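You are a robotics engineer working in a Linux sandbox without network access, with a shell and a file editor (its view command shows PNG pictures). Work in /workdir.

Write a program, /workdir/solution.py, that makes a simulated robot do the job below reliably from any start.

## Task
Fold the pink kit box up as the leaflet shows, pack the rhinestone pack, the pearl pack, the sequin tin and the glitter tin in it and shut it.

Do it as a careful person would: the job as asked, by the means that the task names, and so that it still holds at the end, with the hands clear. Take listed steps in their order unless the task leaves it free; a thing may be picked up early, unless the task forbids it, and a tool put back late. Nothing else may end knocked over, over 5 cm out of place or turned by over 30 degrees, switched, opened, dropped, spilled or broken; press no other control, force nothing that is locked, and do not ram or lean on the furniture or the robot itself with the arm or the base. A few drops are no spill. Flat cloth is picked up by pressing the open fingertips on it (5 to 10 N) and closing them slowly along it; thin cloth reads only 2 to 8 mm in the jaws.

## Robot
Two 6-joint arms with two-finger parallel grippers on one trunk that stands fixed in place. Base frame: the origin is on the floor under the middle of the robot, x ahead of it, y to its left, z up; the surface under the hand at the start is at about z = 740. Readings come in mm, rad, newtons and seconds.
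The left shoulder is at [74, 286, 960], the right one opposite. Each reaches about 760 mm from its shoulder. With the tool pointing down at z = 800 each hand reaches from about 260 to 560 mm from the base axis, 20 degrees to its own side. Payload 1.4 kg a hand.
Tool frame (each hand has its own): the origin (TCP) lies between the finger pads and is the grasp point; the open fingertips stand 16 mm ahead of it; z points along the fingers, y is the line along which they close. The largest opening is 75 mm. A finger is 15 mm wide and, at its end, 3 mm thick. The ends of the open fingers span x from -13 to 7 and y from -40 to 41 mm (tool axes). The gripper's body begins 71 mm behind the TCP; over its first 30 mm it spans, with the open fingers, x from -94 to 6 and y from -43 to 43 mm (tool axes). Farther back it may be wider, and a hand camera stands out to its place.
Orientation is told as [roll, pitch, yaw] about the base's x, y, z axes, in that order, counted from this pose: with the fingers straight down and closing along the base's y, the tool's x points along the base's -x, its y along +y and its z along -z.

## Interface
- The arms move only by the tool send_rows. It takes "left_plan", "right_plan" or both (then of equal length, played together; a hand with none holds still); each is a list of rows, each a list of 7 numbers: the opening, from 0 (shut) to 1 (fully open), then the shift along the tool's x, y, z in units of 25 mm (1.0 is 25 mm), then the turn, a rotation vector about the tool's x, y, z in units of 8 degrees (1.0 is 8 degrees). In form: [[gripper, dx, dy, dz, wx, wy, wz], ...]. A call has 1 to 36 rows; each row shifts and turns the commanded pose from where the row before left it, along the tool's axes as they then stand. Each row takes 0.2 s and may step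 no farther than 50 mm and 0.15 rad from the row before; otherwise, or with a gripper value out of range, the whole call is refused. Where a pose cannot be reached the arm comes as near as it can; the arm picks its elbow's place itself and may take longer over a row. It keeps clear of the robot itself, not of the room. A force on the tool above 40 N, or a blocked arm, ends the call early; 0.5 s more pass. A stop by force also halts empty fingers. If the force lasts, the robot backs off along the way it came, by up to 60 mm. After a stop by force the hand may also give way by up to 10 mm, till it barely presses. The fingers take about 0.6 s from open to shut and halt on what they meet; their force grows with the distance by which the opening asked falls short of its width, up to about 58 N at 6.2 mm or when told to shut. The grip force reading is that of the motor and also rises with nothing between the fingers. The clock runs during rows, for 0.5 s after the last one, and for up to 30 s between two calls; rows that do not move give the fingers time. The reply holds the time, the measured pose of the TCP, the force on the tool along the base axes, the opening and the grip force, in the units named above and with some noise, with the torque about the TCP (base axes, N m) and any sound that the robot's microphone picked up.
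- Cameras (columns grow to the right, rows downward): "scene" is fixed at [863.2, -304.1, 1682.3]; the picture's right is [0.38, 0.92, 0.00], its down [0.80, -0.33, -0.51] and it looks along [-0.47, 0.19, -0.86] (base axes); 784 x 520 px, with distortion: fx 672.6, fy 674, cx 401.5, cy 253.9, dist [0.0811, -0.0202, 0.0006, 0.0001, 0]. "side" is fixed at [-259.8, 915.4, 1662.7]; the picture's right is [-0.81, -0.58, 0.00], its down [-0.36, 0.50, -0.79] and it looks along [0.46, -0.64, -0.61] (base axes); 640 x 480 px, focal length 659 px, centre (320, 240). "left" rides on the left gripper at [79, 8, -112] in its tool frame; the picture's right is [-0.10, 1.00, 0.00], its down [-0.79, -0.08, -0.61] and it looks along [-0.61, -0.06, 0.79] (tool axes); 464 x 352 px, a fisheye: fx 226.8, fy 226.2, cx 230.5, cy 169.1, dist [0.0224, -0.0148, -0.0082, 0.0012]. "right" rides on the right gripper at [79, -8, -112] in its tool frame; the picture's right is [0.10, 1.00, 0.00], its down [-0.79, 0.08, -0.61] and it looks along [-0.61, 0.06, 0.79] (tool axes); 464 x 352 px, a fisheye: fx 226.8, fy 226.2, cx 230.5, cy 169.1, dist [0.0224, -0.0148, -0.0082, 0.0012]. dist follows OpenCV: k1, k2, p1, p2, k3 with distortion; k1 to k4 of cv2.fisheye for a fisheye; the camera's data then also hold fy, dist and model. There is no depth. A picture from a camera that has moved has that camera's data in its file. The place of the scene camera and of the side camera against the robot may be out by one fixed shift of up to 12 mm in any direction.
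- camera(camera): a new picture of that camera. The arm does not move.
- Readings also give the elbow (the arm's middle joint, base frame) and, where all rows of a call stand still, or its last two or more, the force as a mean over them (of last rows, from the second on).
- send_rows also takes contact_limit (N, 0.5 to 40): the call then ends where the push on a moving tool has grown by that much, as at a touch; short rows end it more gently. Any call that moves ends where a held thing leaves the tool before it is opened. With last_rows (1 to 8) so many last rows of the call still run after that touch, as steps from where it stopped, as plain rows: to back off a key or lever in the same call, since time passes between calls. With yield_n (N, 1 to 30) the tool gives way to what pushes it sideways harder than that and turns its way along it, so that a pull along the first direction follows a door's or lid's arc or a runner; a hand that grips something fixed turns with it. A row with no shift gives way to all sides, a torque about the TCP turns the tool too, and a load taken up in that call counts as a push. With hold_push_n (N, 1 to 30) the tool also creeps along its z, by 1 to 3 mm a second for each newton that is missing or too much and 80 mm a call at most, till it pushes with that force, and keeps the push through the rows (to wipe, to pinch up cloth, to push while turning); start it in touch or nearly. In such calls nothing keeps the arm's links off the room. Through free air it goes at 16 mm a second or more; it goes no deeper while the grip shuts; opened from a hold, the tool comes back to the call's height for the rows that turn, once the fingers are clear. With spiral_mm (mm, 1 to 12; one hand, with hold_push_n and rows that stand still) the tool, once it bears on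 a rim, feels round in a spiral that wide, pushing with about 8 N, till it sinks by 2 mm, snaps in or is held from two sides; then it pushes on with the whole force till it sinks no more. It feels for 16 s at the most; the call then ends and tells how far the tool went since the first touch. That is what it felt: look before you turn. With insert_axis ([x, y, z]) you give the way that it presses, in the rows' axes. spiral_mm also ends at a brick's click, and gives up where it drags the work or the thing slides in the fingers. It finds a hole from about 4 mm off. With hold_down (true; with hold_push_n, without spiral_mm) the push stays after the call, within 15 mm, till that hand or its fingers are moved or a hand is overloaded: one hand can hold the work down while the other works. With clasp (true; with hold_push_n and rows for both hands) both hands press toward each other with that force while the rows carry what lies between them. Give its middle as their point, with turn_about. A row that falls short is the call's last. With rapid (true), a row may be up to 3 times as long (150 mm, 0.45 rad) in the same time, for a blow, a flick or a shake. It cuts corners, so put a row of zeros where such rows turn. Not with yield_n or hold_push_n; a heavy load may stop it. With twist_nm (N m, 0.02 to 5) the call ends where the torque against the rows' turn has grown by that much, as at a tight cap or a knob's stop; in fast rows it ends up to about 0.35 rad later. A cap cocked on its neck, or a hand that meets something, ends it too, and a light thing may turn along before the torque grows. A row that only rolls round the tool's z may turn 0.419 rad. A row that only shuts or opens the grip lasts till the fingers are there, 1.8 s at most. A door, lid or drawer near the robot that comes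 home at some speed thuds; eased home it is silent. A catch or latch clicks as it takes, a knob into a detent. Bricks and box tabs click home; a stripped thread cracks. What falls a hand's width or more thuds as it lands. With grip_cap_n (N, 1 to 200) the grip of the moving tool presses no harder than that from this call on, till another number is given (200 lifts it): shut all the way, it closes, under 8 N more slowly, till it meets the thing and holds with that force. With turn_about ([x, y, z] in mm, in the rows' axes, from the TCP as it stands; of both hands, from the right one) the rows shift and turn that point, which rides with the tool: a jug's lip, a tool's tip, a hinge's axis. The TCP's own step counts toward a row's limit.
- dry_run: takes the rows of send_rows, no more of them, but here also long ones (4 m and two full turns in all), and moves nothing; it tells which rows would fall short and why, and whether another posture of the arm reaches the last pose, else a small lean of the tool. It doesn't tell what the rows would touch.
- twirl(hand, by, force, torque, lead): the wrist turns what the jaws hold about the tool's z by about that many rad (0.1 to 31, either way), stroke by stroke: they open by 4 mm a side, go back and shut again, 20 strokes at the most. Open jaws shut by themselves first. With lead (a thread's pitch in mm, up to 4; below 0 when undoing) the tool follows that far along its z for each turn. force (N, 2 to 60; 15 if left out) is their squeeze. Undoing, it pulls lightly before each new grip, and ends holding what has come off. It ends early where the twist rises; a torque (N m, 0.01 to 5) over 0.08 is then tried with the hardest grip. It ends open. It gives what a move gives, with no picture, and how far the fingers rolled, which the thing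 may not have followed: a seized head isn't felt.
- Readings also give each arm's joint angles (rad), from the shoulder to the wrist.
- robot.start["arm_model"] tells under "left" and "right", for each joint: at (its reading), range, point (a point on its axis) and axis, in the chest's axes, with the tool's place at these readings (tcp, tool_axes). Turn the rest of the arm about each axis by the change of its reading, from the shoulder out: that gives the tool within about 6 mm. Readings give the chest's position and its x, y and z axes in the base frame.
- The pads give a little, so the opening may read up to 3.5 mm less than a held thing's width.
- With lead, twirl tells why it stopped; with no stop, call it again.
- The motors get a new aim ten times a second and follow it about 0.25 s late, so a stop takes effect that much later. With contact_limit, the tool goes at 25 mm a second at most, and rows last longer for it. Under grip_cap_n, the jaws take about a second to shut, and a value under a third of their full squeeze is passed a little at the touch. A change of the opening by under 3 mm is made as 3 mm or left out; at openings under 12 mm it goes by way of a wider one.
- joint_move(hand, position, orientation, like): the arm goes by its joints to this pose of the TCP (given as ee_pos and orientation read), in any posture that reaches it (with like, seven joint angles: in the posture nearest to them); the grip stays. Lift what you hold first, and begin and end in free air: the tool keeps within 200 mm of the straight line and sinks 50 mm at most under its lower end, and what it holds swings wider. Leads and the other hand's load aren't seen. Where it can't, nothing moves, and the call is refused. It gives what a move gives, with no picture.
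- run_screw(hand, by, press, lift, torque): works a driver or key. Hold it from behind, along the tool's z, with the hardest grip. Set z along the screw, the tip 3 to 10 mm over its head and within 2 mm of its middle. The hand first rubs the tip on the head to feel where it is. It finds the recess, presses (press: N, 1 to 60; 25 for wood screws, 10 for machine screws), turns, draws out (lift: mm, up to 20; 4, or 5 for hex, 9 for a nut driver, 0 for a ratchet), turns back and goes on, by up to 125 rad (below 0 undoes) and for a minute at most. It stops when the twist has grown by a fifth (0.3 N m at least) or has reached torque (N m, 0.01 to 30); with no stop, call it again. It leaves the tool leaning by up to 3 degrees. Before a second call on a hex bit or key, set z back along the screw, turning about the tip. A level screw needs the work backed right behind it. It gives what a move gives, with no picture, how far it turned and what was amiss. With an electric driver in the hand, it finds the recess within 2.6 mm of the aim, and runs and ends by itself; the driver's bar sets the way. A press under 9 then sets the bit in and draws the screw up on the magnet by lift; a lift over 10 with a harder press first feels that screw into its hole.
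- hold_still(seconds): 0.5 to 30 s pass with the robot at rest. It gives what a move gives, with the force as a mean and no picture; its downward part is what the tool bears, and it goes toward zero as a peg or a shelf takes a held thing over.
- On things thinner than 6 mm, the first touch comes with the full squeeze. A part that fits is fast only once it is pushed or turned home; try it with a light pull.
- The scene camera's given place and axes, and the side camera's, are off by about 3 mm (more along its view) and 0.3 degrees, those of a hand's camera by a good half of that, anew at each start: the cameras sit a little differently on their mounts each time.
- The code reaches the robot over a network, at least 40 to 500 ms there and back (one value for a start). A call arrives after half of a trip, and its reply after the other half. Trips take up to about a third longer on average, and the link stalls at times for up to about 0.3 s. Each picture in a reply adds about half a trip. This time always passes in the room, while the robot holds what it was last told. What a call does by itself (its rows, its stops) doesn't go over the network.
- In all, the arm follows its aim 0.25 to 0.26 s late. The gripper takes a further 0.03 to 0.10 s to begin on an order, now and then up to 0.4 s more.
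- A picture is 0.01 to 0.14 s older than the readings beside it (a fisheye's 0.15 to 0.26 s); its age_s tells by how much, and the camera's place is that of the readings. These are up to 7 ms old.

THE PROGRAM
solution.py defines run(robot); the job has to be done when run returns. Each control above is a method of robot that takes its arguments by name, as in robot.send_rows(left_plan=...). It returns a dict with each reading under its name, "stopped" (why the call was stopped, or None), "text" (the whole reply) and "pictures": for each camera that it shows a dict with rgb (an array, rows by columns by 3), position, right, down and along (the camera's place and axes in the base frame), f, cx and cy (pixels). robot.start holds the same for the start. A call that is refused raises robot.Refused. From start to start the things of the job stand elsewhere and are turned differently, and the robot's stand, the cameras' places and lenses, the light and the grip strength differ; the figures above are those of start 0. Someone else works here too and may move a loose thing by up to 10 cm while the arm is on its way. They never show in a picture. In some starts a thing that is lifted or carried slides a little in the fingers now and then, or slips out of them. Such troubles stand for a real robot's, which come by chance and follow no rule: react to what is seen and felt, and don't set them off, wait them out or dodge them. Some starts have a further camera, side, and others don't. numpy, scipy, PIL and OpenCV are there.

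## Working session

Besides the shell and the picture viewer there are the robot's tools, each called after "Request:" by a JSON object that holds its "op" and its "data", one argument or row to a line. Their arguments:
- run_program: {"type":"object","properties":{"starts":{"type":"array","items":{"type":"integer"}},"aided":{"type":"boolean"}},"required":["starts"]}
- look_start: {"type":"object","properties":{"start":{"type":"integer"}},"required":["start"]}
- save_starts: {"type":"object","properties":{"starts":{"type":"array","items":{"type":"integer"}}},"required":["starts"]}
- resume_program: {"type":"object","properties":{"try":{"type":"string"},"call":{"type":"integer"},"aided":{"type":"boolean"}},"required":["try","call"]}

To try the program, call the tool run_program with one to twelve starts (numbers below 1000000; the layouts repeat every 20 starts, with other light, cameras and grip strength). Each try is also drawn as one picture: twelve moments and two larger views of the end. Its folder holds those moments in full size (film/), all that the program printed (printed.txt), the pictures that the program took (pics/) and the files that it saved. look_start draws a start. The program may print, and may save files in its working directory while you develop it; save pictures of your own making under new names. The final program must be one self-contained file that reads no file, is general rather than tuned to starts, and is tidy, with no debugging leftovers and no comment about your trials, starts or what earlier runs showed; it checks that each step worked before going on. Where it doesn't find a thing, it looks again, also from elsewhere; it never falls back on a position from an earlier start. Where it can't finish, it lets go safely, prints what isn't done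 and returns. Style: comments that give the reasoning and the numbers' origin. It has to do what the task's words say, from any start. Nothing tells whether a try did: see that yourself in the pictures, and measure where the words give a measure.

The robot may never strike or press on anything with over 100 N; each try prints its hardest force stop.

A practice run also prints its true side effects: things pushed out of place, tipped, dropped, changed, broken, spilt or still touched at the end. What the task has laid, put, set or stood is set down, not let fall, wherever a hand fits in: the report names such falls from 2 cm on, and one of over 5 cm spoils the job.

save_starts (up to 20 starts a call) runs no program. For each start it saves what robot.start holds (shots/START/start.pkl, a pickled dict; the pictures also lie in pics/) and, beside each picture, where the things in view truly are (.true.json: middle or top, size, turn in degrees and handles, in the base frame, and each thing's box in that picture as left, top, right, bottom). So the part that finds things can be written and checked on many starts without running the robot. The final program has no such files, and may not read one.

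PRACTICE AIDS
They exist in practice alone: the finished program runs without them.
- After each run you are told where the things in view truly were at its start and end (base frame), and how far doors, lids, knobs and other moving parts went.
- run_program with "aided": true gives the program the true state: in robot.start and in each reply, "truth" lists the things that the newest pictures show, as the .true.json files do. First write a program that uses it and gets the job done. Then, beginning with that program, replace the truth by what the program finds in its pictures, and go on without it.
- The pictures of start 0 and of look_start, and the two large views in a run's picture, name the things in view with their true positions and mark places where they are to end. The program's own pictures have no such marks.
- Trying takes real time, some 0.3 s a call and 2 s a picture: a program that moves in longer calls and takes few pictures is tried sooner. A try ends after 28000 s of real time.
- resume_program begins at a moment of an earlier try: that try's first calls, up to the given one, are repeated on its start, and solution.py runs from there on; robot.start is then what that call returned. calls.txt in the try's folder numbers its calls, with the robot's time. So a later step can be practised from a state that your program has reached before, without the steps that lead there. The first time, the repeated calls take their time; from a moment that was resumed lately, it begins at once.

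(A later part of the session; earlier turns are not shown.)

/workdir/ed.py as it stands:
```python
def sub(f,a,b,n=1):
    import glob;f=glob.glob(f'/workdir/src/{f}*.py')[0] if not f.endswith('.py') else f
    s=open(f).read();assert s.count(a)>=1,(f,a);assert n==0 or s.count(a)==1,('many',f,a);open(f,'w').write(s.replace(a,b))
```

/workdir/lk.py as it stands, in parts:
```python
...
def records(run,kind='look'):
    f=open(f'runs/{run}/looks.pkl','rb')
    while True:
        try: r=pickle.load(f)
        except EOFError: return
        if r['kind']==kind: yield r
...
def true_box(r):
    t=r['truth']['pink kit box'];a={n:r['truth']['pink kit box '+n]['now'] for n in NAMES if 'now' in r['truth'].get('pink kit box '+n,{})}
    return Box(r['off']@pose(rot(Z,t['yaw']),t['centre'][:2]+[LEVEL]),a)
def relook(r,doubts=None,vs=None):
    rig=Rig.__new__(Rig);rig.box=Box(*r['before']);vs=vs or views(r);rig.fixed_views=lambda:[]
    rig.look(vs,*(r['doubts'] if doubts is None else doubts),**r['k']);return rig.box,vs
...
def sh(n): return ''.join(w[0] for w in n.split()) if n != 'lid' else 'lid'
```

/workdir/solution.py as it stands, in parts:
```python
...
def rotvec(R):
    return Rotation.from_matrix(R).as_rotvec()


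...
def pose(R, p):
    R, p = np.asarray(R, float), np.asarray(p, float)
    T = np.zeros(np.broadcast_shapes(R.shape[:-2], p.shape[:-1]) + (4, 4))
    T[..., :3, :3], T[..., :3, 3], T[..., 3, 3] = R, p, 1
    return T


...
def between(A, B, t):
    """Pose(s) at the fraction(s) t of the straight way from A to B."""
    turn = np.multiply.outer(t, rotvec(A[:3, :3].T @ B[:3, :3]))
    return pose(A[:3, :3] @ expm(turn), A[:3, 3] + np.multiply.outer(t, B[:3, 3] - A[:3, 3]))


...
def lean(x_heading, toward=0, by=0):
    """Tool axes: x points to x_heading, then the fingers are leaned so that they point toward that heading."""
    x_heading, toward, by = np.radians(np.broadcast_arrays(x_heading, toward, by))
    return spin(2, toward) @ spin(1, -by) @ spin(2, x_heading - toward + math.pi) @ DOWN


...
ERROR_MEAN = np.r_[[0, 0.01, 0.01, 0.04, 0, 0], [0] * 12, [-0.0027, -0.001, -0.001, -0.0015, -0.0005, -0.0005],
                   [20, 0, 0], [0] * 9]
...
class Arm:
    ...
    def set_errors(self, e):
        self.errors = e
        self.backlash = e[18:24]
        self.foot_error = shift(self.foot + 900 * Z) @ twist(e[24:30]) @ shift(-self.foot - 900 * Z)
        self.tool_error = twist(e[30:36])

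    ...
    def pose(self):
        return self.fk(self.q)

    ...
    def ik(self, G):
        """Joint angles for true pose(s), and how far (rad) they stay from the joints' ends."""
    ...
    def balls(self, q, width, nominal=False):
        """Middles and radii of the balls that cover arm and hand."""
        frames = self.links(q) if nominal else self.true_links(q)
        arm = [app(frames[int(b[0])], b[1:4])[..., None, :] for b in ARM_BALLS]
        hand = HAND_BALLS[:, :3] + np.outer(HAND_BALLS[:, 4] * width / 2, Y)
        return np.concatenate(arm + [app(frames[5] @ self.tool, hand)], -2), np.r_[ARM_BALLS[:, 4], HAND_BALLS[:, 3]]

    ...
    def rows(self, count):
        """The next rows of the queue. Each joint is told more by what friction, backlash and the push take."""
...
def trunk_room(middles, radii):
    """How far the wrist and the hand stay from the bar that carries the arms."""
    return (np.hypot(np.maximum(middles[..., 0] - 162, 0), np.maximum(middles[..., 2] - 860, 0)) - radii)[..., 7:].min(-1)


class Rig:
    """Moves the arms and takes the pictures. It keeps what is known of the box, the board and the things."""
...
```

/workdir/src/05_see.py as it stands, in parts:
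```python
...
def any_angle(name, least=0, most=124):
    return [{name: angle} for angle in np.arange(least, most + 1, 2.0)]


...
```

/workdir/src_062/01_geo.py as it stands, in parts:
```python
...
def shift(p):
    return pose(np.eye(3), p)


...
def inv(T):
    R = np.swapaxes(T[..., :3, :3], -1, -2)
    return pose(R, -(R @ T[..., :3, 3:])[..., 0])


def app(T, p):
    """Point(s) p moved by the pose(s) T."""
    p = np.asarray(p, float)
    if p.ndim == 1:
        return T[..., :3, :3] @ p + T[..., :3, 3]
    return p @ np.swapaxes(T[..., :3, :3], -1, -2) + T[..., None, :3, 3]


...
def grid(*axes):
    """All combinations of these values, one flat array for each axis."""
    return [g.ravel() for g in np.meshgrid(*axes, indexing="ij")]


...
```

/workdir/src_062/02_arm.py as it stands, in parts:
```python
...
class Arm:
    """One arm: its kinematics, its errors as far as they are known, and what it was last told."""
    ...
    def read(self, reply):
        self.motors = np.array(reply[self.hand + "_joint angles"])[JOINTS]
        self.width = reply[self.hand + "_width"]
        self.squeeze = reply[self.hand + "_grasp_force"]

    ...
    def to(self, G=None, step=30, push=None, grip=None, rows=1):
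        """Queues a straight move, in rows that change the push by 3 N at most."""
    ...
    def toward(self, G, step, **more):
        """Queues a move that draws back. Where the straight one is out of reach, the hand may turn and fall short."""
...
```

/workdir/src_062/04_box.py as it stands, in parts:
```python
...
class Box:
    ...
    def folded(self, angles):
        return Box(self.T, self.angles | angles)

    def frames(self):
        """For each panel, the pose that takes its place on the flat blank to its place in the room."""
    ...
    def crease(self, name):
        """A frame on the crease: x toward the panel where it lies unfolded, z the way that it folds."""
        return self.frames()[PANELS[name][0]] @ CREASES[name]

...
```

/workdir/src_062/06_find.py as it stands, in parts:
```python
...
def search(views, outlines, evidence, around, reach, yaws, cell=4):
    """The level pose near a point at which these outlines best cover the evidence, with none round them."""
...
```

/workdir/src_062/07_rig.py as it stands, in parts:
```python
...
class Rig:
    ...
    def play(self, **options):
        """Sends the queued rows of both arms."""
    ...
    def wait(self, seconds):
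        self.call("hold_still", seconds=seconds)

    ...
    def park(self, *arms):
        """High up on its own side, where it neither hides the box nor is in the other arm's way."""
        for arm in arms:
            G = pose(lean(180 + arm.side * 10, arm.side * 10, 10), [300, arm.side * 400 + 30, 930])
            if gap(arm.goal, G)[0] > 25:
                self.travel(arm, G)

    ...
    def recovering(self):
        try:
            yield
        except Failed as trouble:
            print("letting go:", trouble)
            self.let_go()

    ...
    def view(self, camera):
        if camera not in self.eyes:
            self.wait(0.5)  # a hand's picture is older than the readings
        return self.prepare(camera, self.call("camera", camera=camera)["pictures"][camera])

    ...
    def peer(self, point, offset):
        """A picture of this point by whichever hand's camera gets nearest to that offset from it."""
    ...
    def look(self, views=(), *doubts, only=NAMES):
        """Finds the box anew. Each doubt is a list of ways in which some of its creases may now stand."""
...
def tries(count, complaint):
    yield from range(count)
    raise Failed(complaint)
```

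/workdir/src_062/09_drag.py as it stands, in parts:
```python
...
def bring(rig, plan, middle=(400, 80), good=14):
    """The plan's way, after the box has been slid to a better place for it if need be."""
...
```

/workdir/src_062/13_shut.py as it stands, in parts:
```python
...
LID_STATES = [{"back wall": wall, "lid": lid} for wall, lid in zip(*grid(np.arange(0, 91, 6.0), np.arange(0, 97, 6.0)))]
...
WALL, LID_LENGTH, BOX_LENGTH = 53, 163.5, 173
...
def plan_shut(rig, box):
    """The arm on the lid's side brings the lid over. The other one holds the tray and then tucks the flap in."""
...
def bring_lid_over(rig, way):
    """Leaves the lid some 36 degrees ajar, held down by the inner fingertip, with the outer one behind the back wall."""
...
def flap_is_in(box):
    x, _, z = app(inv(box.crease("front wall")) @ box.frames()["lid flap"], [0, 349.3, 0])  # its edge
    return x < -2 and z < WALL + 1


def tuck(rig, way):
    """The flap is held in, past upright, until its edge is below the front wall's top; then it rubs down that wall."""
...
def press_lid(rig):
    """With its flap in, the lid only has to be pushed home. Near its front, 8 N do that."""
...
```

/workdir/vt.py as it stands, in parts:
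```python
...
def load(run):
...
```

```bash
cd /workdir && python3 - <<'E'
from ed import sub
sub('13','''LID_STATES = [{"back wall": wall, "lid": lid} for wall, lid in zip(*grid(np.arange(0, 91, 6.0), np.arange(0, 97, 6.0)))]
TUCK_STATES = [{"lid": lid, "lid flap": flap} for lid, flap in zip(*grid(np.arange(62, 87, 3.0), np.arange(32, 105, 6.0)))]
''','')
sub('13','''def behind_lid(''','''def lid_states(walls, lids):
    """The lid's flap stands as it has sprung back, unless it is in the box."""
    return [{"back wall": wall, "lid": lid, "lid flap": 66.0 if wall + lid < 160 else 90.0} for wall, lid in zip(*grid(walls, lids))]


def behind_lid(''')
sub('13','''def flap_is_in(box):
    x, _, z = app(inv(box.crease("front wall")) @ box.frames()["lid flap"], [0, 349.3, 0])  # its edge
    return x < -2 and z < WALL + 1


''','')
sub('13','''        rig.box = rig.box.folded({"lid": 56})
        rig.look([rig.view(tucker.hand)], any_angle("lid", 44, 70), any_angle("lid flap", 30, 90))
''','''        rig.box = rig.box.folded({"lid": 56})
        rig.look([rig.view(tucker.hand)], any_angle("lid", 44, 70), any_angle("lid flap", 40, 80))
''')
sub('13','''        rig.box = rig.box.folded({"lid": 77, "lid flap": 98})
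        rig.play()
        rig.look([rig.view(tucker.hand)], TUCK_STATES)
        if not landed and flap_is_in(rig.box):
            break
    arm.to(lid[-1], 3, -12 * Z)
    rig.play()
    rig.wait(8)
    arm.to(push=0 * Z).toward(shift(70 * Z + 5 * inward) @ arm.goal, 8)
    arm.toward(shift(40 * Z + 90 * inward) @ arm.goal, 20)
    rig.box = rig.box.folded({"back wall": 89, "lid": 92, "lid flap": 86})
    rig.play()
''','''        rig.play()
        if not landed:
            arm.to(lid[-1], 3, -12 * Z)
            rig.play()
            rig.wait(8)
            arm.to(push=0 * Z).to(lid[0], 4)  # the lid follows the finger up, unless its flap holds it
            rig.play()
            rig.box = rig.box.folded({"lid": 90, "lid flap": 90})
            rig.look([rig.view(tucker.hand)], lid_states([89.0], np.arange(44, 96, 2.0)))
            if rig.box.angles["lid"] > 70:
                break
    arm.toward(shift(50 * Z + 5 * inward) @ arm.goal, 8).toward(shift(30 * Z + 90 * inward) @ arm.goal, 20)
    rig.play()
''')
sub('13','''    for tried in tries(6, "the lid does not stay shut"):
        with rig.recovering():
            rig.park(*rig.arms)
            rig.look([], LID_STATES)
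            if tried:
                rig.look([rig.peer(app(rig.box.T, [0, -50, 50]), rig.box.T[:3, :3] @ [-60, -130, 230])], LID_STATES)
            ajar = 180 - rig.box.angles["back wall"] - rig.box.angles["lid"]
            if ajar < 2 + tried and rig.box.angles["back wall"] > 80:
                return
            if ajar < 16:
                press_lid(rig)
            else:
                way = bring(rig, lambda box: plan_shut(rig, box))
                bring_lid_over(rig, way)
                tuck(rig, way)
''','''    states, presses = lid_states(np.arange(4, 89, 6.0), np.arange(4, 95, 6.0)), 0
    for tried in tries(8, "the lid does not stay shut"):
        with rig.recovering():
            rig.park(*rig.arms)
            rig.look([], states)
            if tried:
                rig.look([rig.peer(app(rig.box.T, [0, -50, 50]), rig.box.T[:3, :3] @ [-60, -130, 230])], states)
            ajar = 180 - rig.box.angles["back wall"] - rig.box.angles["lid"]
            if ajar > 18:
                way, presses = bring(rig, lambda box: plan_shut(rig, box)), 0
                bring_lid_over(rig, way)
                tuck(rig, way)
            elif presses and ajar < 3 + 2 * presses:  # the pictures give it to some degrees
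                return
            else:
                press_lid(rig)
                presses += 1
''')
sub('13','''    way.arm.to(push=0 * Z).to(way.poses[0], 10)
    rig.play()''','''    way.arm.to(push=0 * Z).to(way.poses[0], 10)
    rig.box = rig.box.folded({"back wall": 88, "lid": 94, "lid flap": 86})
    rig.play()''')
E
cat > w2.py <<'E'
exec(open('lk.py').read())
states=lid_states(np.arange(4, 89, 6.0), np.arange(4, 95, 6.0))
for run,n0 in (('062_start45',81),('062_start44',83),('062_start48',79)):
    for r in records(run):
        if r['n']<n0 or not r['doubts']: continue
        tb=true_box(r)
        T=r['before'][0]
        if 'back wall' in r['doubts'][0][0]: doubts=[states]; pri={"back wall": 88, "lid": 94, "lid flap": 86} if r['n']>n0 else {}
        else: doubts=[lid_states([89.0], np.arange(44, 96, 2.0))]; pri={'lid':90,'lid flap':90}
        r['before']=(tb.T@shift([1,3,0]),r['before'][1]|pri)
        b,vs=relook(r,doubts); D=inv(tb.T)@b.T; D0=inv(tb.T)@r['after'][0]
        print(run[-2:],r['n'],len(vs),'e',D[:2,3].round(),'was',D0[:2,3].round(),' '.join(f"{sh(n)}={b.angles[n]:.0f}/{tb.angles[n]:.0f}" for n in ('back wall','lid','lid flap')))
E
python3 w2.py; sed -n '/MARK packing the pearl/,$p' runs/062_start52/log.txt | cut -c1-250 | head -30
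```

```text
45 81 2 e [1. 0.] was [1. 0.] bw=0/0 lid=4/-0 lf=71/66
45 83 3 e [0. 4.] was [0. 4.] bw=91/90 lid=60/59 lf=65/66
45 84 3 e [-0.  3.] was [-0.  5.] bw=91/90 lid=79/79 lf=90/96
45 85 3 e [-0.  4.] was [-0.  6.] bw=90/87 lid=79/82 lf=90/93
45 86 3 e [0. 3.] was [1. 5.] bw=89/87 lid=86/88 lf=90/94
45 87 3 e [0. 4.] was [1. 6.] bw=90/87 lid=86/88 lf=90/94
45 88 3 e [-0.  4.] was [0. 6.] bw=90/88 lid=87/90 lf=90/89
45 89 3 e [1. 4.] was [1. 6.] bw=90/88 lid=87/90 lf=90/89
45 90 3 e [1. 3.] was [1. 6.] bw=90/88 lid=87/91 lf=90/89
45 91 2 e [2. 4.] was [2. 6.] bw=88/88 lid=88/91 lf=90/89
45 92 3 e [1. 2.] was [2. 7.] bw=89/88 lid=88/91 lf=90/89
45 93 2 e [1. 2.] was [1. 6.] bw=89/88 lid=88/95 lf=90/85
45 94 3 e [-0.  1.] was [0. 1.] bw=88/88 lid=88/95 lf=90/85
45 95 2 e [1. 2.] was [1. 6.] bw=89/88 lid=88/95 lf=90/85
45 96 3 e [1. 1.] was [0. 3.] bw=89/88 lid=88/95 lf=90/85
44 83 2 e [0. 0.] was [0. 0.] bw=2/-0 lid=4/0 lf=66/65
44 87 3 e [-1.  0.] was [-1.  4.] bw=89/90 lid=59/57 lf=65/65
44 88 3 e [0. 1.] was [-1.  4.] bw=89/87 lid=86/87 lf=90/91
44 89 3 e [-0.  1.] was [-1.  4.] bw=89/87 lid=86/87 lf=90/91
44 90 3 e [0. 1.] was [-1.  6.] bw=89/88 lid=90/90 lf=90/89
44 91 3 e [-1.  1.] was [-1.  6.] bw=89/88 lid=89/90 lf=90/89
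44 92 3 e [-1.  4.] was [-2.  6.] bw=90/88 lid=90/91 lf=90/89
44 93 3 e [-2.  5.] was [-3.  5.] bw=91/88 lid=89/91 lf=90/89
44 94 3 e [-1.  3.] was [-2.  5.] bw=90/88 lid=89/91 lf=90/88
44 95 2 e [-1.  4.] was [-1.  5.] bw=90/88 lid=89/91 lf=90/88
44 96 3 e [-2.  1.] was [-1.  6.] bw=88/88 lid=88/91 lf=90/88
48 79 2 e [1. 0.] was [ 1. -1.] bw=0/0 lid=2/-0 lf=67/65
48 83 3 e [-1.  5.] was [-1.  6.] bw=92/90 lid=55/56 lf=64/64
48 84 3 e [0. 3.] was [0. 7.] bw=89/88 lid=78/80 lf=90/94
48 85 3 e [0. 4.] was [-0.  8.] bw=88/86 lid=79/80 lf=90/92
48 86 3 e [-0.  4.] was [0. 8.] bw=89/87 lid=80/82 lf=90/115
48 87 3 e [-0.  4.] was [-0.  8.] bw=89/87 lid=80/82 lf=90/92
48 88 3 e [-1.  1.] was [-1.  1.] bw=90/87 lid=85/88 lf=90/90
48 89 3 e [-0.  3.] was [-1.  5.] bw=89/87 lid=86/88 lf=90/90
48 90 3 e [-0.  3.] was [0. 8.] bw=89/87 lid=87/89 lf=90/90
48 91 2 e [0. 2.] was [1. 7.] bw=87/87 lid=86/89 lf=90/90
48 92 3 e [-0.  2.] was [1. 7.] bw=88/87 lid=87/89 lf=90/90
48 93 2 e [1. 3.] was [1. 6.] bw=88/88 lid=89/95 lf=90/85
48 94 3 e [0. 3.] was [0. 1.] bw=88/88 lid=93/95 lf=90/85
[851 2060s] MARK packing the pearl pack true: fw90 wt83 iw96 lf69 ls89 lfe90 lbe95 llw88 rs89 rfe90 rbe92 rlw89
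[854 2069s] L75 find_th (369,75,12) e(-0,-2,0)
[854 2069s] find pearl find_t [ 207. -269.  758.] e[-1.  2. -0.] -1
[856 2069s] L76 bring (369,75,12) e(-0,-2,0)
[856 2069s] drag to (352,24,0)
[865 2091s] L77 drag (352,24,1) e(-1,-2,-0)
[865 2091s]  plan pack: r 62 42
[869 2104s] find pearl pick [ 207. -270.  758.] e[-1.  1. -0.] 1
[870 2106s] LAG [-0. -2. -1.] [ 0.  1. 64.] pick<pack<run clock: 2106.2
left_ee_pos: [303.9, 430.3, 930.0]
left_orientation: [-0.017, -0.154, 0.162]
left_force: [2.6, 1.3, -0.4]
left_torque: [0.04, 0.0, 0.0]
left_width: 28.1
left_grasp_force: 0.0
left_joint 
[872 2108s] letting go: row 3 (row 3: the arm would meet the robot's body; short by 16.0 mm and 0.017 rad)
[875 2113s] L78 find_th (353,24,1) e(-0,-2,-0)
[875 2113s] find pearl find_t [ 208. -269.  758.] e[-0.  2.  0.] -1
[875 2113s]  plan pack: r 60 42
[878 2122s] find pearl pick [ 207. -270.  758.] e[-1.  1. -0.] 0
[879 2124s] LAG [-0.  0.  0.] [-1. -1. 64.] pick<pack<run clock: 2123.8
left_ee_pos: [303.9, 430.4, 929.9]
left_orientation: [-0.015, -0.152, 0.161]
left_force: [0.2, -0.5, -0.8]
left_torque: [-0.01, 0.0, 0.03]
left_width: 28.1
left_grasp_force: 0.0
left_joi
[881 2126s] letting go: row 3 (row 3: the arm would meet the robot's body; short by 13.0 mm and 0.017 rad)
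```

```bash
cd /workdir && python3 - <<'E'
from ed import sub
sub('13','lid_states(np.arange(4, 89, 6.0), np.arange(4, 95, 6.0)), 0','lid_states(np.arange(0, 91, 6.0), np.arange(0, 97, 6.0)), 0')
sub('13','ajar < 3 + 2 * presses','ajar < 4 + 2 * presses')
E
cat p1.py | head -20; grep -l "robot's body" runs/*/log.txt runs/*/printed.txt | head -20; sed -n '870,872p' runs/062_start52/calls.txt | cut -c1-400
```

```text
exec(open('lk.py').read())
import pickle
def restore(c):
    rig = Rig.__new__(Rig); rig.arms = rig.left, rig.right = Arm.__new__(Arm), Arm.__new__(Arm); rig.things = kit(); rig.clicks=0;rig.holder=None;rig.slips=collections.Counter()
    for o, d in zip(list(rig.arms) + rig.things, c['arms'] + c['things']): o.__dict__.update(d)
    rig.box = Box(*c['box']); rig.board = c['board']; rig.eyes = c['eyes']; return rig
def plan_press(rig, box, way, y=0):
    arm, helper = way.arm, way.holder.arm
    F = box.crease("front wall")
    G = jaws_at(F, y, *way.choice, 0, 0, -3.5, 22)[None]
    held = way._replace(score=0, poses=G, q=arm.ik(G)[0], width=10)
    points = app(box.T, [(u, -82, 56) for u in (-68, -55, -42, 42, 55, 68)])
    R, turn, by = leans(helper, points.mean(0), np.arange(-120, 121, 30), [0, 12, 24, 36, 48])
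    i, j = grid(np.arange(len(R)), np.arange(len(points)))
    G = np.stack([standing(R[i], points[j] + z * Z) for z in (40, 10, 0)], 1)
    ways = rig.ways(helper, G, (0.15 * by + (by / 20) ** 2 + 0.01 * abs(turn))[i], 0, [box], [by[i], turn[i], j], push=25)
    return rig.pairs([held], ways)
if __name__=='__main__':
  for f in ['050_start31/ck_452','050_start26/ck_544','050_start33/ck_448','049_start1/ck_522','050_start24/ck_475']:
    rig=restore(pickle.load(open(f'runs/{f}.pkl','rb')))
runs/050_start31/log.txt
runs/062_start52/log.txt
runs/022_start10/printed.txt
runs/035_start10/printed.txt
870 2106.2 s send_rows
871 2107.3 s joint_move
872 2108.4 s joint_move
```

```bash
cd /workdir && grep -h "robot's body" runs/062_start52/log.txt | cut -c1-200; grep "plan pack\|find pearl" runs/062_start52/log.txt | cut -c1-120 | tail -22; python3 - <<'E'
import json,glob
for s in range(20):
    f=glob.glob(f'shots/{s}/pics/*scene.true.json')
    if not f: continue
    t=json.load(open(f[0])); t=t if isinstance(t,list) else t.get('things',t)
    print(s,[(x['name'][:4],[round(c) for c in x['centre'][:2]]) for x in t if x['name'].endswith(('pack','tin'))])
E
```

```text
[872 2108s] letting go: row 3 (row 3: the arm would meet the robot's body; short by 16.0 mm and 0.017 rad)
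[881 2126s] letting go: row 3 (row 3: the arm would meet the robot's body; short by 13.0 mm and 0.017 rad)
[890 2145s] letting go: row 3 (row 3: the arm would meet the robot's body; short by 14.0 mm and 0.017 rad)
[899 2163s] letting go: row 3 (row 3: the arm would meet the robot's body; short by 12.0 mm and 0.017 rad)
[908 2182s] letting go: row 3 (row 3: the arm would meet the robot's body; short by 15.0 mm and 0.017 rad)
[917 2201s] letting go: row 3 (row 3: the arm would meet the robot's body; short by 15.0 mm and 0.035 rad)
[926 2219s] letting go: row 3 (row 3: the arm would meet the robot's body; short by 15.0 mm and 0.017 rad)
[935 2238s] letting go: row 3 (row 3: the arm would meet the robot's body; short by 16.0 mm and 0.017 rad)
[869 2104s] find pearl pick [ 207. -270.  758.] e[-1.  1. -0.] 1
[875 2113s] find pearl find_t [ 208. -269.  758.] e[-0.  2.  0.] -1
[875 2113s]  plan pack: r 60 42
[878 2122s] find pearl pick [ 207. -270.  758.] e[-1.  1. -0.] 0
[884 2130s] find pearl find_t [ 208. -269.  758.] e[-0.  2.  0.] -1
[884 2130s]  plan pack: r 64 42
[887 2140s] find pearl pick [ 207. -270.  758.] e[-1.  1. -0.] 0
[893 2149s] find pearl find_t [ 208. -269.  758.] e[-0.  2. -0.] -2
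[893 2149s]  plan pack: r 62 42
[896 2159s] find pearl pick [ 207. -271.  758.] e[-1.  0. -0.] 0
[902 2168s] find pearl find_t [ 208. -269.  758.] e[-0.  2. -0.] -2
[902 2168s]  plan pack: r 62 42
[905 2178s] find pearl pick [ 207. -271.  758.] e[-1.  0. -0.] 1
[911 2186s] find pearl find_t [ 208. -269.  758.] e[-0.  2.  0.] -1
[911 2186s]  plan pack: r 64 42
[914 2196s] find pearl pick [ 207. -270.  758.] e[-1.  1. -0.] 1
[920 2205s] find pearl find_t [ 208. -269.  758.] e[-0.  2.  0.] -1
[920 2205s]  plan pack: r 62 42
[923 2215s] find pearl pick [ 207. -270.  758.] e[-1.  1. -0.] -0
[929 2224s] find pearl find_t [ 208. -269.  758.] e[-0.  2.  0.] -1
[929 2224s]  plan pack: r 62 42
[932 2233s] find pearl pick [ 207. -270.  758.] e[-1.  1. -0.] 0
0 [('rhin', [325, -286]), ('pear', [462, -312]), ('sequ', [332, -145]), ('glit', [333, -395])]
1 [('rhin', [310, -183]), ('pear', [413, -173]), ('sequ', [552, -68]), ('glit', [405, -14])]
2 [('rhin', [433, -180]), ('pear', [596, -248]), ('sequ', [570, -108]), ('glit', [520, -332])]
3 [('rhin', [293, -128]), ('pear', [479, -104]), ('sequ', [368, -44]), ('glit', [402, -238])]
4 [('rhin', [590, 157]), ('pear', [670, 80]), ('sequ', [559, -159]), ('glit', [682, -35])]
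5 [('rhin', [417, -246]), ('pear', [565, -83]), ('sequ', [501, -235]), ('glit', [291, -110])]
6 [('rhin', [596, -144]), ('pear', [475, -93]), ('sequ', [582, -37]), ('glit', [300, -36])]
7 [('rhin', [278, -278]), ('pear', [355, -290]), ('sequ', [456, -175]), ('glit', [327, -390])]
8 [('rhin', [365, -150]), ('pear', [541, -336]), ('sequ', [435, -390]), ('glit', [250, -241])]
9 [('rhin', [255, -89]), ('pear', [447, -211]), ('sequ', [256, -172]), ('glit', [374, -170])]
10 [('rhin', [365, -179]), ('pear', [265, -118]), ('sequ', [279, -210]), ('glit', [260, -299])]
11 [('rhin', [209, -123]), ('pear', [244, -227]), ('sequ', [465, -60]), ('glit', [196, -34])]
12 [('rhin', [318, -343]), ('pear', [212, -263]), ('sequ', [458, -101]), ('glit', [403, -201])]
13 [('rhin', [495, -371]), ('pear', [601, -332]), ('sequ', [356, -104]), ('glit', [622, -206])]
14 [('rhin', [266, -251]), ('pear', [352, -157]), ('sequ', [262, -146]), ('glit', [480, -151])]
15 [('rhin', [464, -261]), ('pear', [342, -219]), ('sequ', [516, -17]), ('glit', [284, -95])]
16 [('rhin', [332, -138]), ('pear', [547, -125]), ('sequ', [463, -104]), ('glit', [320, -41])]
17 [('rhin', [417, -209]), ('pear', [392, -367]), ('sequ', [514, -203]), ('glit', [295, -295])]
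18 [('rhin', [261, -136]), ('pear', [508, -223]), ('sequ', [293, -289]), ('glit', [487, -20])]
19 [('rhin', [378, -250]), ('pear', [481, -218]), ('sequ', [400, -75]), ('glit', [290, -150])]
```

```bash
cd /workdir && cat > probe.py <<'E'

import pickle
def run(robot):
    rig = Rig(robot); rnd = np.random.default_rng(1); out = []
    for arm in rig.arms:
        arm.set_errors(np.zeros(len(ERROR_MEAN)))
    for n in range(20000):
        if len(out) >= 700: break
        arm = rig.arms[len(out) % 4 > 0]
        y = arm.side * rnd.uniform(-200, 450); z = rnd.choice([765, 765, 765, 800, 850])
        R = lean(rnd.uniform(0, 360), rnd.uniform(0, 360), rnd.choice([0, 10, 20, 30, 40]))
        G = pose(R, np.column_stack([np.arange(330, 150, -5.0), np.full(36, y), np.full(36, z)]))
        q, spare = arm.ik(G)
        room = trunk_room(*arm.balls(q, 75, nominal=True))
        k = np.flatnonzero(room < -10)
        if room[0] < 25 or not len(k) or spare[:k[0]].min() < 0.05: continue
        if arm.ik(between(arm.command, G[0], np.linspace(0, 1, 12)))[1].min() < 0.03: continue
        width = rnd.choice([0, 45, 75]); rows = []; c = arm.command
        for T in G:
            s = inv(c) @ T; c = T
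            rows.append([float(v) for v in np.r_[width / 75, s[:3, 3] / 25, np.degrees(rotvec(s[:3, :3])) / 8]])
        try: r = robot.dry_run(**{arm.hand + '_plan': rows}); text = r['text']
        except robot.Refused as e: text = 'REF ' + str(e)
        out.append((arm.hand, G, q, width, text))
    print(out[0][-1][:600]); print(len(out))
    pickle.dump((out, [a.__dict__ for a in rig.arms]), open('probe.pkl', 'wb'))
E
cat src/*.py probe.py > solution.py && python3 -m py_compile solution.py
```

```text
(no output)
```

Request:
{"op": "run_program", "data": {
  "starts": [52]
}}

```text
start 52: the program ran to its end; ended at 1 s after 1 calls; force stops 0; side effects: none; picture: runs/063_start52/film.png
truly, at the start (base frame, mm): pink kit box middle [326.0, 94.0, 750.0], turned 0.0 degrees; rhinestone pack middle [318.0, -343.0, 758.0], turned -109.0 degrees; pink kit box inside top [326.0, 96.0, 752.0], turned 0.0 degrees; pearl pack middle [212.0, -263.0, 758.0], turned -25.0 degrees; sequin tin middle [458.0, -101.0, 758.0], turned 158.0 degrees; glitter tin middle [403.0, -201.0, 758.0], turned -61.0 degrees; pink kit box left front ear middle [219.0, -19.0, 750.0], turned to -0.0 degrees (shut 90.0, open 0.0); pink kit box front wall middle [327.0, -19.0, 750.0], turned to -0.0 degrees (shut 90.0, open 0.0); pink kit box left side middle [218.0, 94.0, 750.0], turned to -0.0 degrees (shut 90.0, open 0.0); teal project board middle [326.0, 96.0, 744.0], turned -90.0 degrees; pink kit box wall top middle [327.0, -49.0, 750.0], turned to -0.0 degrees (shut 90.0, open 0.0); pink kit box inner wall middle [327.0, -78.0, 750.0], turned to -0.0 degrees (shut 90.0, open 0.0); pink kit box right front ear middle [435.0, -18.0, 750.0], turned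 to -0.0 degrees (shut 90.0, open 0.0); pink kit box right side middle [434.0, 95.0, 750.0], turned to -0.0 degrees (shut 90.0, open 0.0); pink kit box left back ear middle [218.0, 206.0, 750.0], turned to 0.0 degrees (shut 90.0, open 0.0); pink kit box back wall middle [326.0, 207.0, 750.0], turned to -0.0 degrees (shut 90.0, open 0.0)
truly, at the end (base frame, mm): pink kit box middle [326.0, 94.0, 750.0], turned 0.0 degrees; rhinestone pack middle [318.0, -343.0, 758.0], turned -109.0 degrees; pink kit box inside top [326.0, 96.0, 752.0], turned 0.0 degrees; pearl pack middle [212.0, -263.0, 758.0], turned -25.0 degrees; sequin tin middle [458.0, -101.0, 758.0], turned 158.0 degrees; glitter tin middle [403.0, -201.0, 758.0], turned -61.0 degrees; pink kit box left front ear middle [219.0, -19.0, 750.0], turned to -0.0 degrees (shut 90.0, open 0.0); pink kit box front wall middle [327.0, -19.0, 750.0], turned to -0.0 degrees (shut 90.0, open 0.0); pink kit box left side middle [218.0, 94.0, 750.0], turned to -0.0 degrees (shut 90.0, open 0.0); teal project board middle [326.0, 96.0, 744.0], turned -90.0 degrees; pink kit box wall top middle [327.0, -49.0, 750.0], turned to -0.0 degrees (shut 90.0, open 0.0); pink kit box inner wall middle [327.0, -78.0, 750.0], turned to -0.0 degrees (shut 90.0, open 0.0); pink kit box right front ear middle [435.0, -18.0, 750.0], turned to -0.0 degrees (shut 90.0, open 0.0); pink kit box right side middle [434.0, 95.0, 750.0], turned to -0.0 degrees (shut 90.0, open 0.0); pink kit box left back ear middle [218.0, 206.0, 750.0], turned to 0.0 degrees (shut 90.0, open 0.0); pink kit box back wall middle [326.0, 207.0, 750.0], turned to -0.0 degrees (shut 90.0, open 0.0)
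truly, parts that move: pink kit box left front ear turns from 90 (shut) to 0 (open) degrees: -0 at the start, -0 to -0 on the way, -0 at the end; pink kit box front wall turns from 90 (shut) to 0 (open) degrees: -0 at the start, -0 to -0 on the way, -0 at the end; pink kit box left side turns from 90 (shut) to 0 (open) degrees: -0 at the start, -0 to -0 on the way, -0 at the end; pink kit box wall top turns from 90 (shut) to 0 (open) degrees: -0 at the start, -0 to -0 on the way, -0 at the end; pink kit box inner wall turns from 90 (shut) to 0 (open) degrees: -0 at the start, -0 to -0 on the way, -0 at the end; pink kit box right front ear turns from 90 (shut) to 0 (open) degrees: -0 at the start, -0 to -0 on the way, -0 at the end; pink kit box right side turns from 90 (shut) to 0 (open) degrees: -0 at the start, -0 to -0 on the way, -0 at the end; pink kit box left back ear turns from 90 (shut) to 0 (open) degrees: 0 at the start, 0 to 0 on the way, 0 at the end
left hand would fall short: row 10, 11, 12, 13, 14, 15, 16, 17, 18, 19, 20, 21, 22, 23, 24, 25, 26, 27, 28, 29, 30, 31, 32, 33, 34, 35, 36 (row 10: the arm would meet the robot's body; short by 7.0 mm and 0.0 rad; no clear posture reaches the last pose from here)
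1
```

```bash
cd /workdir && python3 - <<'E'
import pickle
exec(open('lk.py').read())
out,arms=pickle.load(open('runs/063_start52/probe.pkl','rb'))
for d in arms:
    a=Arm.__new__(Arm);a.__dict__.update(d);print(a.hand,a.command[:3,3].round(),a.ik(a.command)[1],a.motors, a.limits.tolist())
E
sed -i 's/np.linspace(0, 1, 12)))\[1\].min() < 0.03/np.linspace(0.3, 1, 8)))[1].min() < 0.0/' probe.py
```

```text
left [272.  41. 962.] 0.22099999999999934 [0.796 0.344 1.489 1.295 1.581 0.792] [[-2.58309, 3.01942], [-1.53589, 2.05949], [0.03491, 3.05433], [-1.53589, 1.53589], [0.03491, 3.10669], [-2.05949, 2.05949]]
right [ 289. -268. 1026.] -0.2912000000000014 [0.112 0.017 1.623 1.492 1.56  0.108] [[-2.58309, 3.01942], [-1.53589, 2.05949], [0.03491, 3.05433], [-1.53589, 1.53589], [0.03491, 3.10669], [-2.05949, 2.05949]]
```

```bash
cd /workdir && cat src/*.py probe.py > solution.py && python3 -m py_compile solution.py
```

```text
(no output)
```

Request:
{"op": "run_program", "data": {
  "starts": [0],
  "aided": true
}}

```text
start 0: the program ran to its end; ended at 45 s after 700 calls; force stops 0; side effects: none; picture: runs/064_start0/film.png
truly, at the start (base frame, mm): pink kit box middle [410.0, 119.0, 750.0], turned 3.0 degrees; rhinestone pack middle [325.0, -286.0, 758.0], turned 16.0 degrees; pink kit box inside top [410.0, 121.0, 752.0], turned 3.0 degrees; pearl pack middle [462.0, -312.0, 758.0], turned 48.0 degrees; sequin tin middle [332.0, -145.0, 758.0], turned 22.0 degrees; glitter tin middle [333.0, -395.0, 755.0], turned -139.0 degrees; pink kit box left front ear middle [308.0, 1.0, 750.0], turned to -0.0 degrees (shut 90.0, open 0.0); pink kit box left side middle [302.0, 113.0, 750.0], turned to -0.0 degrees (shut 90.0, open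 0.0); teal project board middle [375.0, 58.0, 744.0], turned -89.0 degrees; pink kit box front wall middle [416.0, 6.0, 750.0], turned to -0.0 degrees (shut 90.0, open 0.0); pink kit box wall top middle [418.0, -24.0, 750.0], turned to 0.0 degrees (shut 90.0, open 0.0); pink kit box inner wall middle [419.0, -53.0, 750.0], turned to 0.0 degrees (shut 90.0, open 0.0); pink kit box left back ear middle [297.0, 226.0, 750.0], turned to 0.0 degrees (shut 90.0, open 0.0); pink kit box back wall middle [404.0, 232.0, 750.0], turned to -0.0 degrees (shut 90.0, open 0.0); pink kit box right front ear middle [524.0, 12.0, 750.0], turned to -0.0 degrees (shut 90.0, open 0.0); pink kit box right side middle [518.0, 125.0, 750.0], turned to 0.0 degrees (shut 90.0, open 0.0)
truly, at the end (base frame, mm): pink kit box middle [410.0, 119.0, 750.0], turned 3.0 degrees; rhinestone pack middle [325.0, -286.0, 758.0], turned 16.0 degrees; pink kit box inside top [410.0, 121.0, 752.0], turned 3.0 degrees; pearl pack middle [462.0, -312.0, 758.0], turned 48.0 degrees; sequin tin middle [332.0, -145.0, 758.0], turned 22.0 degrees; glitter tin middle [333.0, -395.0, 755.0], turned -139.0 degrees; pink kit box left front ear middle [308.0, 1.0, 750.0], turned to -0.0 degrees (shut 90.0, open 0.0); pink kit box left side middle [302.0, 113.0, 750.0], turned to -0.0 degrees (shut 90.0, open 0.0); teal project board middle [375.0, 58.0, 744.0], turned -89.0 degrees; pink kit box front wall middle [416.0, 6.0, 750.0], turned to -0.0 degrees (shut 90.0, open 0.0); pink kit box wall top middle [418.0, -24.0, 750.0], turned to 0.0 degrees (shut 90.0, open 0.0); pink kit box inner wall middle [419.0, -53.0, 750.0], turned to 0.0 degrees (shut 90.0, open 0.0); pink kit box left back ear middle [297.0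, 226.0, 750.0], turned to 0.0 degrees (shut 90.0, open 0.0); pink kit box back wall middle [404.0, 232.0, 750.0], turned to -0.0 degrees (shut 90.0, open 0.0); pink kit box right front ear middle [524.0, 12.0, 750.0], turned to -0.0 degrees (shut 90.0, open 0.0); pink kit box right side middle [518.0, 125.0, 750.0], turned to 0.0 degrees (shut 90.0, open 0.0)
truly, parts that move: pink kit box left front ear turns from 90 (shut) to 0 (open) degrees: -0 at the start, -0 to -0 on the way, -0 at the end; pink kit box left side turns from 90 (shut) to 0 (open) degrees: -0 at the start, -0 to -0 on the way, -0 at the end; pink kit box front wall turns from 90 (shut) to 0 (open) degrees: -0 at the start, -0 to -0 on the way, -0 at the end; pink kit box wall top turns from 90 (shut) to 0 (open) degrees: 0 at the start, 0 to 0 on the way, 0 at the end; pink kit box inner wall turns from 90 (shut) to 0 (open) degrees: 0 at the start, 0 to 0 on the way, 0 at the end; pink kit box left back ear turns from 90 (shut) to 0 (open) degrees: 0 at the start, 0 to 0 on the way, 0 at the end; pink kit box back wall turns from 90 (shut) to 0 (open) degrees: -0 at the start, -0 to -0 on the way, -0 at the end; pink kit box right front ear turns from 90 (shut) to 0 (open) degrees: -0 at the start, -0 to -0 on the way, -0 at the end
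left hand would fall short: row 10, 11, 12, 13, 14, 15, 16, 17, 18, 19, 20, 21, 22, 23, 24, 25, 26, 27, 28, 29, 30, 31, 32, 33, 34, 35, 36 (row 10: the arm would meet the robot's body; short by 7.0 mm and 0.0 rad; no clear posture reaches the last pose from here)
700
```

```bash
cd /workdir && cat > w3.py <<'E'
import pickle,re
exec(open('lk.py').read())
out,arms=pickle.load(open('runs/064_start0/probe.pkl','rb'))
A={}
for d in arms:
    a=Arm.__new__(Arm);a.__dict__.update(d);A[a.hand]=a
D=[];why=collections.Counter()
for hand,G,q,w,text in out:
    m=re.search(r"row (\d+): ([^;]*); short by ([\d.]+) mm",text)
    why[m.group(2) if m else text[:40]]+=1
    a=A[hand]
    if m and 'body' in m.group(2) and int(m.group(1))>1:
        k=int(m.group(1))-1;s=float(m.group(3))
        D.append((hand,G[k],q[k],w,s,q[k-1]))
print(why)
if __name__=='__main__':
    rows=[]
    for hand,G,q,w,s,qb in D:
        a=A[hand];m,r=a.balls(q,w,nominal=True)
        d=(np.hypot(np.maximum(m[:,0]-162,0),np.maximum(m[:,2]-860,0))-r);d[:7]=999;i=d.argmin()
        rows.append((d[i],i,s,*m[i],w,a.side,G[2,3]))
    rows=np.array(rows)
    print(np.percentile(rows[:,0],[0,5,25,50,75,95,100]).round(1),np.percentile(rows[:,2],[0,25,50,75,100]))
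    for i in np.unique(rows[:,1]):
        k=rows[:,1]==i;print(int(i),k.sum(),np.percentile(rows[k,0],[0,10,50,90,100]).round())
    for lo in range(-250,500,50):
        y=rows[:,4]*rows[:,7];k=(y>=lo)&(y<lo+50)
        if k.any():print('y',lo,k.sum(),np.percentile(rows[k,0],[0,10,50,90,100]).round())
    for lo in range(740,1000,20):
        k=(rows[:,5]>=lo)&(rows[:,5]<lo+20)
        if k.any():print('z',lo,k.sum(),np.percentile(rows[k,0],[0,10,50,90,100]).round())
E
python3 w3.py
```

```text
Counter({"the arm would meet the robot's body": 489, 'the arm would meet the other arm': 207, 'every row is in reach': 4})
[-32.  -10.4  -2.4   4.1  10.2  20.1  30.3] [3. 4. 5. 7. 8.]
11 1 [-6. -6. -6. -6. -6.]
12 8 [-32. -23.  -7.  -3.  -2.]
14 123 [-14.  -8.   3.   9.  19.]
17 25 [-17.   3.  15.  20.  24.]
19 21 [-11.   1.  15.  26.  27.]
20 59 [-11.  -5.   2.  12.  28.]
21 3 [-3. -2.  0. 14. 17.]
22 2 [-13. -12.  -7.  -2.  -1.]
23 25 [-10.   1.   4.  17.  19.]
24 1 [11. 11. 11. 11. 11.]
27 1 [-5. -5. -5. -5. -5.]
29 1 [0. 0. 0. 0. 0.]
30 22 [-4.  0.  8. 21. 26.]
31 4 [ 3.  3.  4. 13. 15.]
32 33 [-17.  -9.  10.  20.  30.]
34 19 [-17.  -2.  16.  24.  27.]
35 72 [-14.  -6.  -1.  11.  15.]
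36 5 [-4. -4.  1. 12. 15.]
37 4 [-13. -11.   1.   8.   8.]
38 24 [-10.   1.   8.  18.  20.]
39 1 [-8. -8. -8. -8. -8.]
42 8 [-6. -6. -5. -4. -4.]
43 1 [-5. -5. -5. -5. -5.]
45 23 [-4. -4.  3. 14. 26.]
46 3 [-3. -2.  3.  6.  7.]
y -200 2 [-1.  1.  7. 13. 14.]
y -150 3 [-0.  2. 14. 17. 18.]
y -100 9 [-7. -6. -0.  9. 13.]
y -50 15 [-7. -5.  3. 10. 14.]
y 0 20 [-5. -4.  8. 15. 21.]
y 50 34 [-6. -2.  5. 16. 22.]
y 100 56 [-8. -5.  3. 18. 26.]
y 150 57 [-8. -4.  4. 15. 20.]
y 200 47 [-10.  -4.   6.  16.  25.]
y 250 60 [-10.  -4.   7.  21.  27.]
y 300 50 [-10.  -4.   7.  22.  28.]
y 350 49 [-8. -3.  4. 17. 30.]
y 400 40 [-15.  -7.   2.  13.  19.]
y 450 36 [-32. -17.  -9.   8.  11.]
z 760 41 [-10.  -6.   6.  21.  26.]
z 780 28 [-14.  -5.  -0.   7.  16.]
z 800 53 [-17. -13.   2.  16.  26.]
z 820 116 [-17.  -6.   3.  14.  28.]
z 840 129 [-32.  -5.   6.  18.  25.]
z 860 83 [-20.  -8.   1.  15.  22.]
z 880 39 [ 7.  7.  7. 26. 30.]
```

```bash
cd /workdir && cat > w4.py <<'E'
__name__='x';exec(open('w3.py').read())
import sys
G=np.array([shift([d[4],0,0])@d[1] for d in D]);W=np.array([d[3] for d in D]);side=np.array([A[d[0]].side for d in D])
ok=np.abs(G[:,1,3])<400
G,W,side=G[ok],W[ok],side[ok]
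def clear(x,K,G=G):
    b=x[2:].reshape(K,4);m=app(G,b[:,:3])
    return (np.hypot(np.maximum(m[...,0]-x[1],0),np.maximum(m[...,2]-x[0],0))+np.minimum(np.maximum(m[...,0]-x[1],m[...,2]-x[0]),0)-b[:,3]).min(-1)
rnd=np.random.default_rng(0)
for K in (3,4,5,6,8):
    bestf=None
    for t in range(14):
        b=np.column_stack([rnd.uniform(-80,60,K),rnd.uniform(-25,25,K),rnd.uniform(-140,0,K),rnd.uniform(20,50,K)])
        f=least_squares(lambda x:np.r_[clear(x,K),(x[1]-162)*.1,(x[2:]-b.ravel())*.01],np.r_[860,162,b.ravel()],loss='soft_l1',max_nfev=60)
        if bestf is None or f.cost<bestf.cost:bestf=f
    c=clear(bestf.x,K);print(K,bestf.x[:2].round(),bestf.x[2:].reshape(K,4).round().tolist(),np.percentile(c,[0,2,10,50,90,98,100]).round(1))
    print('  by width',[np.percentile(c[W==w],[10,50,90]).round(1).tolist() for w in (0,45,75)],'side',[np.median(c[side==s]).round(1) for s in (1,-1)])
E
time python3 w4.py
```

```text
Counter({"the arm would meet the robot's body": 489, 'the arm would meet the other arm': 207, 'every row is in reach': 4})
3 [844. 146.] [[-46.0, 3.0, -57.0, 89.0], [83.0, -6.0, -119.0, 39.0], [-9.0, -43.0, -49.0, 41.0]] [-36.  -13.1  -7.7   0.1   6.6  10.   18.4]
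  by width [[-6.8, 0.5, 7.6], [-6.8, 0.1, 5.8], [-8.3, -0.2, 6.1]] side [np.float64(0.4), np.float64(-0.1)]
4 [849. 145.] [[85.0, -6.0, -121.0, 36.0], [-4.0, -51.0, -50.0, 33.0], [-1.0, 55.0, -53.0, 29.0], [-60.0, 0.0, -61.0, 85.0]] [-41.5 -11.5  -4.3   0.    3.8  10.5  27.9]
  by width [[-6.2, 0.2, 4.3], [-3.2, 0.1, 4.0], [-4.0, -0.1, 3.2]] side [np.float64(-0.0), np.float64(0.1)]
5 [852. 149.] [[-88.0, 54.0, -58.0, 26.0], [-81.0, -43.0, -61.0, 37.0], [-4.0, 51.0, -52.0, 31.0], [84.0, -6.0, -121.0, 33.0], [-5.0, -49.0, -50.0, 32.0]] [-18.5 -10.5  -3.2  -0.    2.7  11.3  26.7]
  by width [[-3.8, 0.2, 2.9], [-2.6, -0.0, 2.2], [-3.4, -0.0, 2.6]] side [np.float64(0.1), np.float64(-0.1)]
6 [853. 146.] [[-89.0, 57.0, -58.0, 25.0], [-1.0, -54.0, -57.0, 29.0], [-13.0, 3.0, 20.0, 41.0], [-80.0, -41.0, -60.0, 42.0], [0.0, 57.0, -57.0, 26.0], [86.0, -6.0, -123.0, 34.0]] [-18.  -10.9  -2.5   0.    2.4   9.6  28.1]
  by width [[-5.2, 0.0, 2.8], [-2.1, 0.1, 1.8], [-2.4, -0.0, 2.5]] side [np.float64(0.1), np.float64(-0.0)]
8 [851. 148.] [[-70.0, -12.0, -86.0, 47.0], [-5.0, -49.0, -50.0, 32.0], [-66.0, 18.0, -117.0, 25.0], [-72.0, 8.0, -123.0, 25.0], [-4.0, 50.0, -52.0, 31.0], [-87.0, 54.0, -58.0, 26.0], [-86.0, -54.0, -58.0, 26.0], [84.0, -6.0, -121.0, 33.0]] [-18.5 -10.4  -3.2   0.    2.7  11.2  26.6]
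  by width [[-3.7, 0.2, 2.9], [-2.6, -0.1, 2.5], [-3.4, -0.0, 2.6]] side [np.float64(0.1), np.float64(-0.0)]
real	0m13.730s
user	0m13.666s
sys	0m0.052s
```

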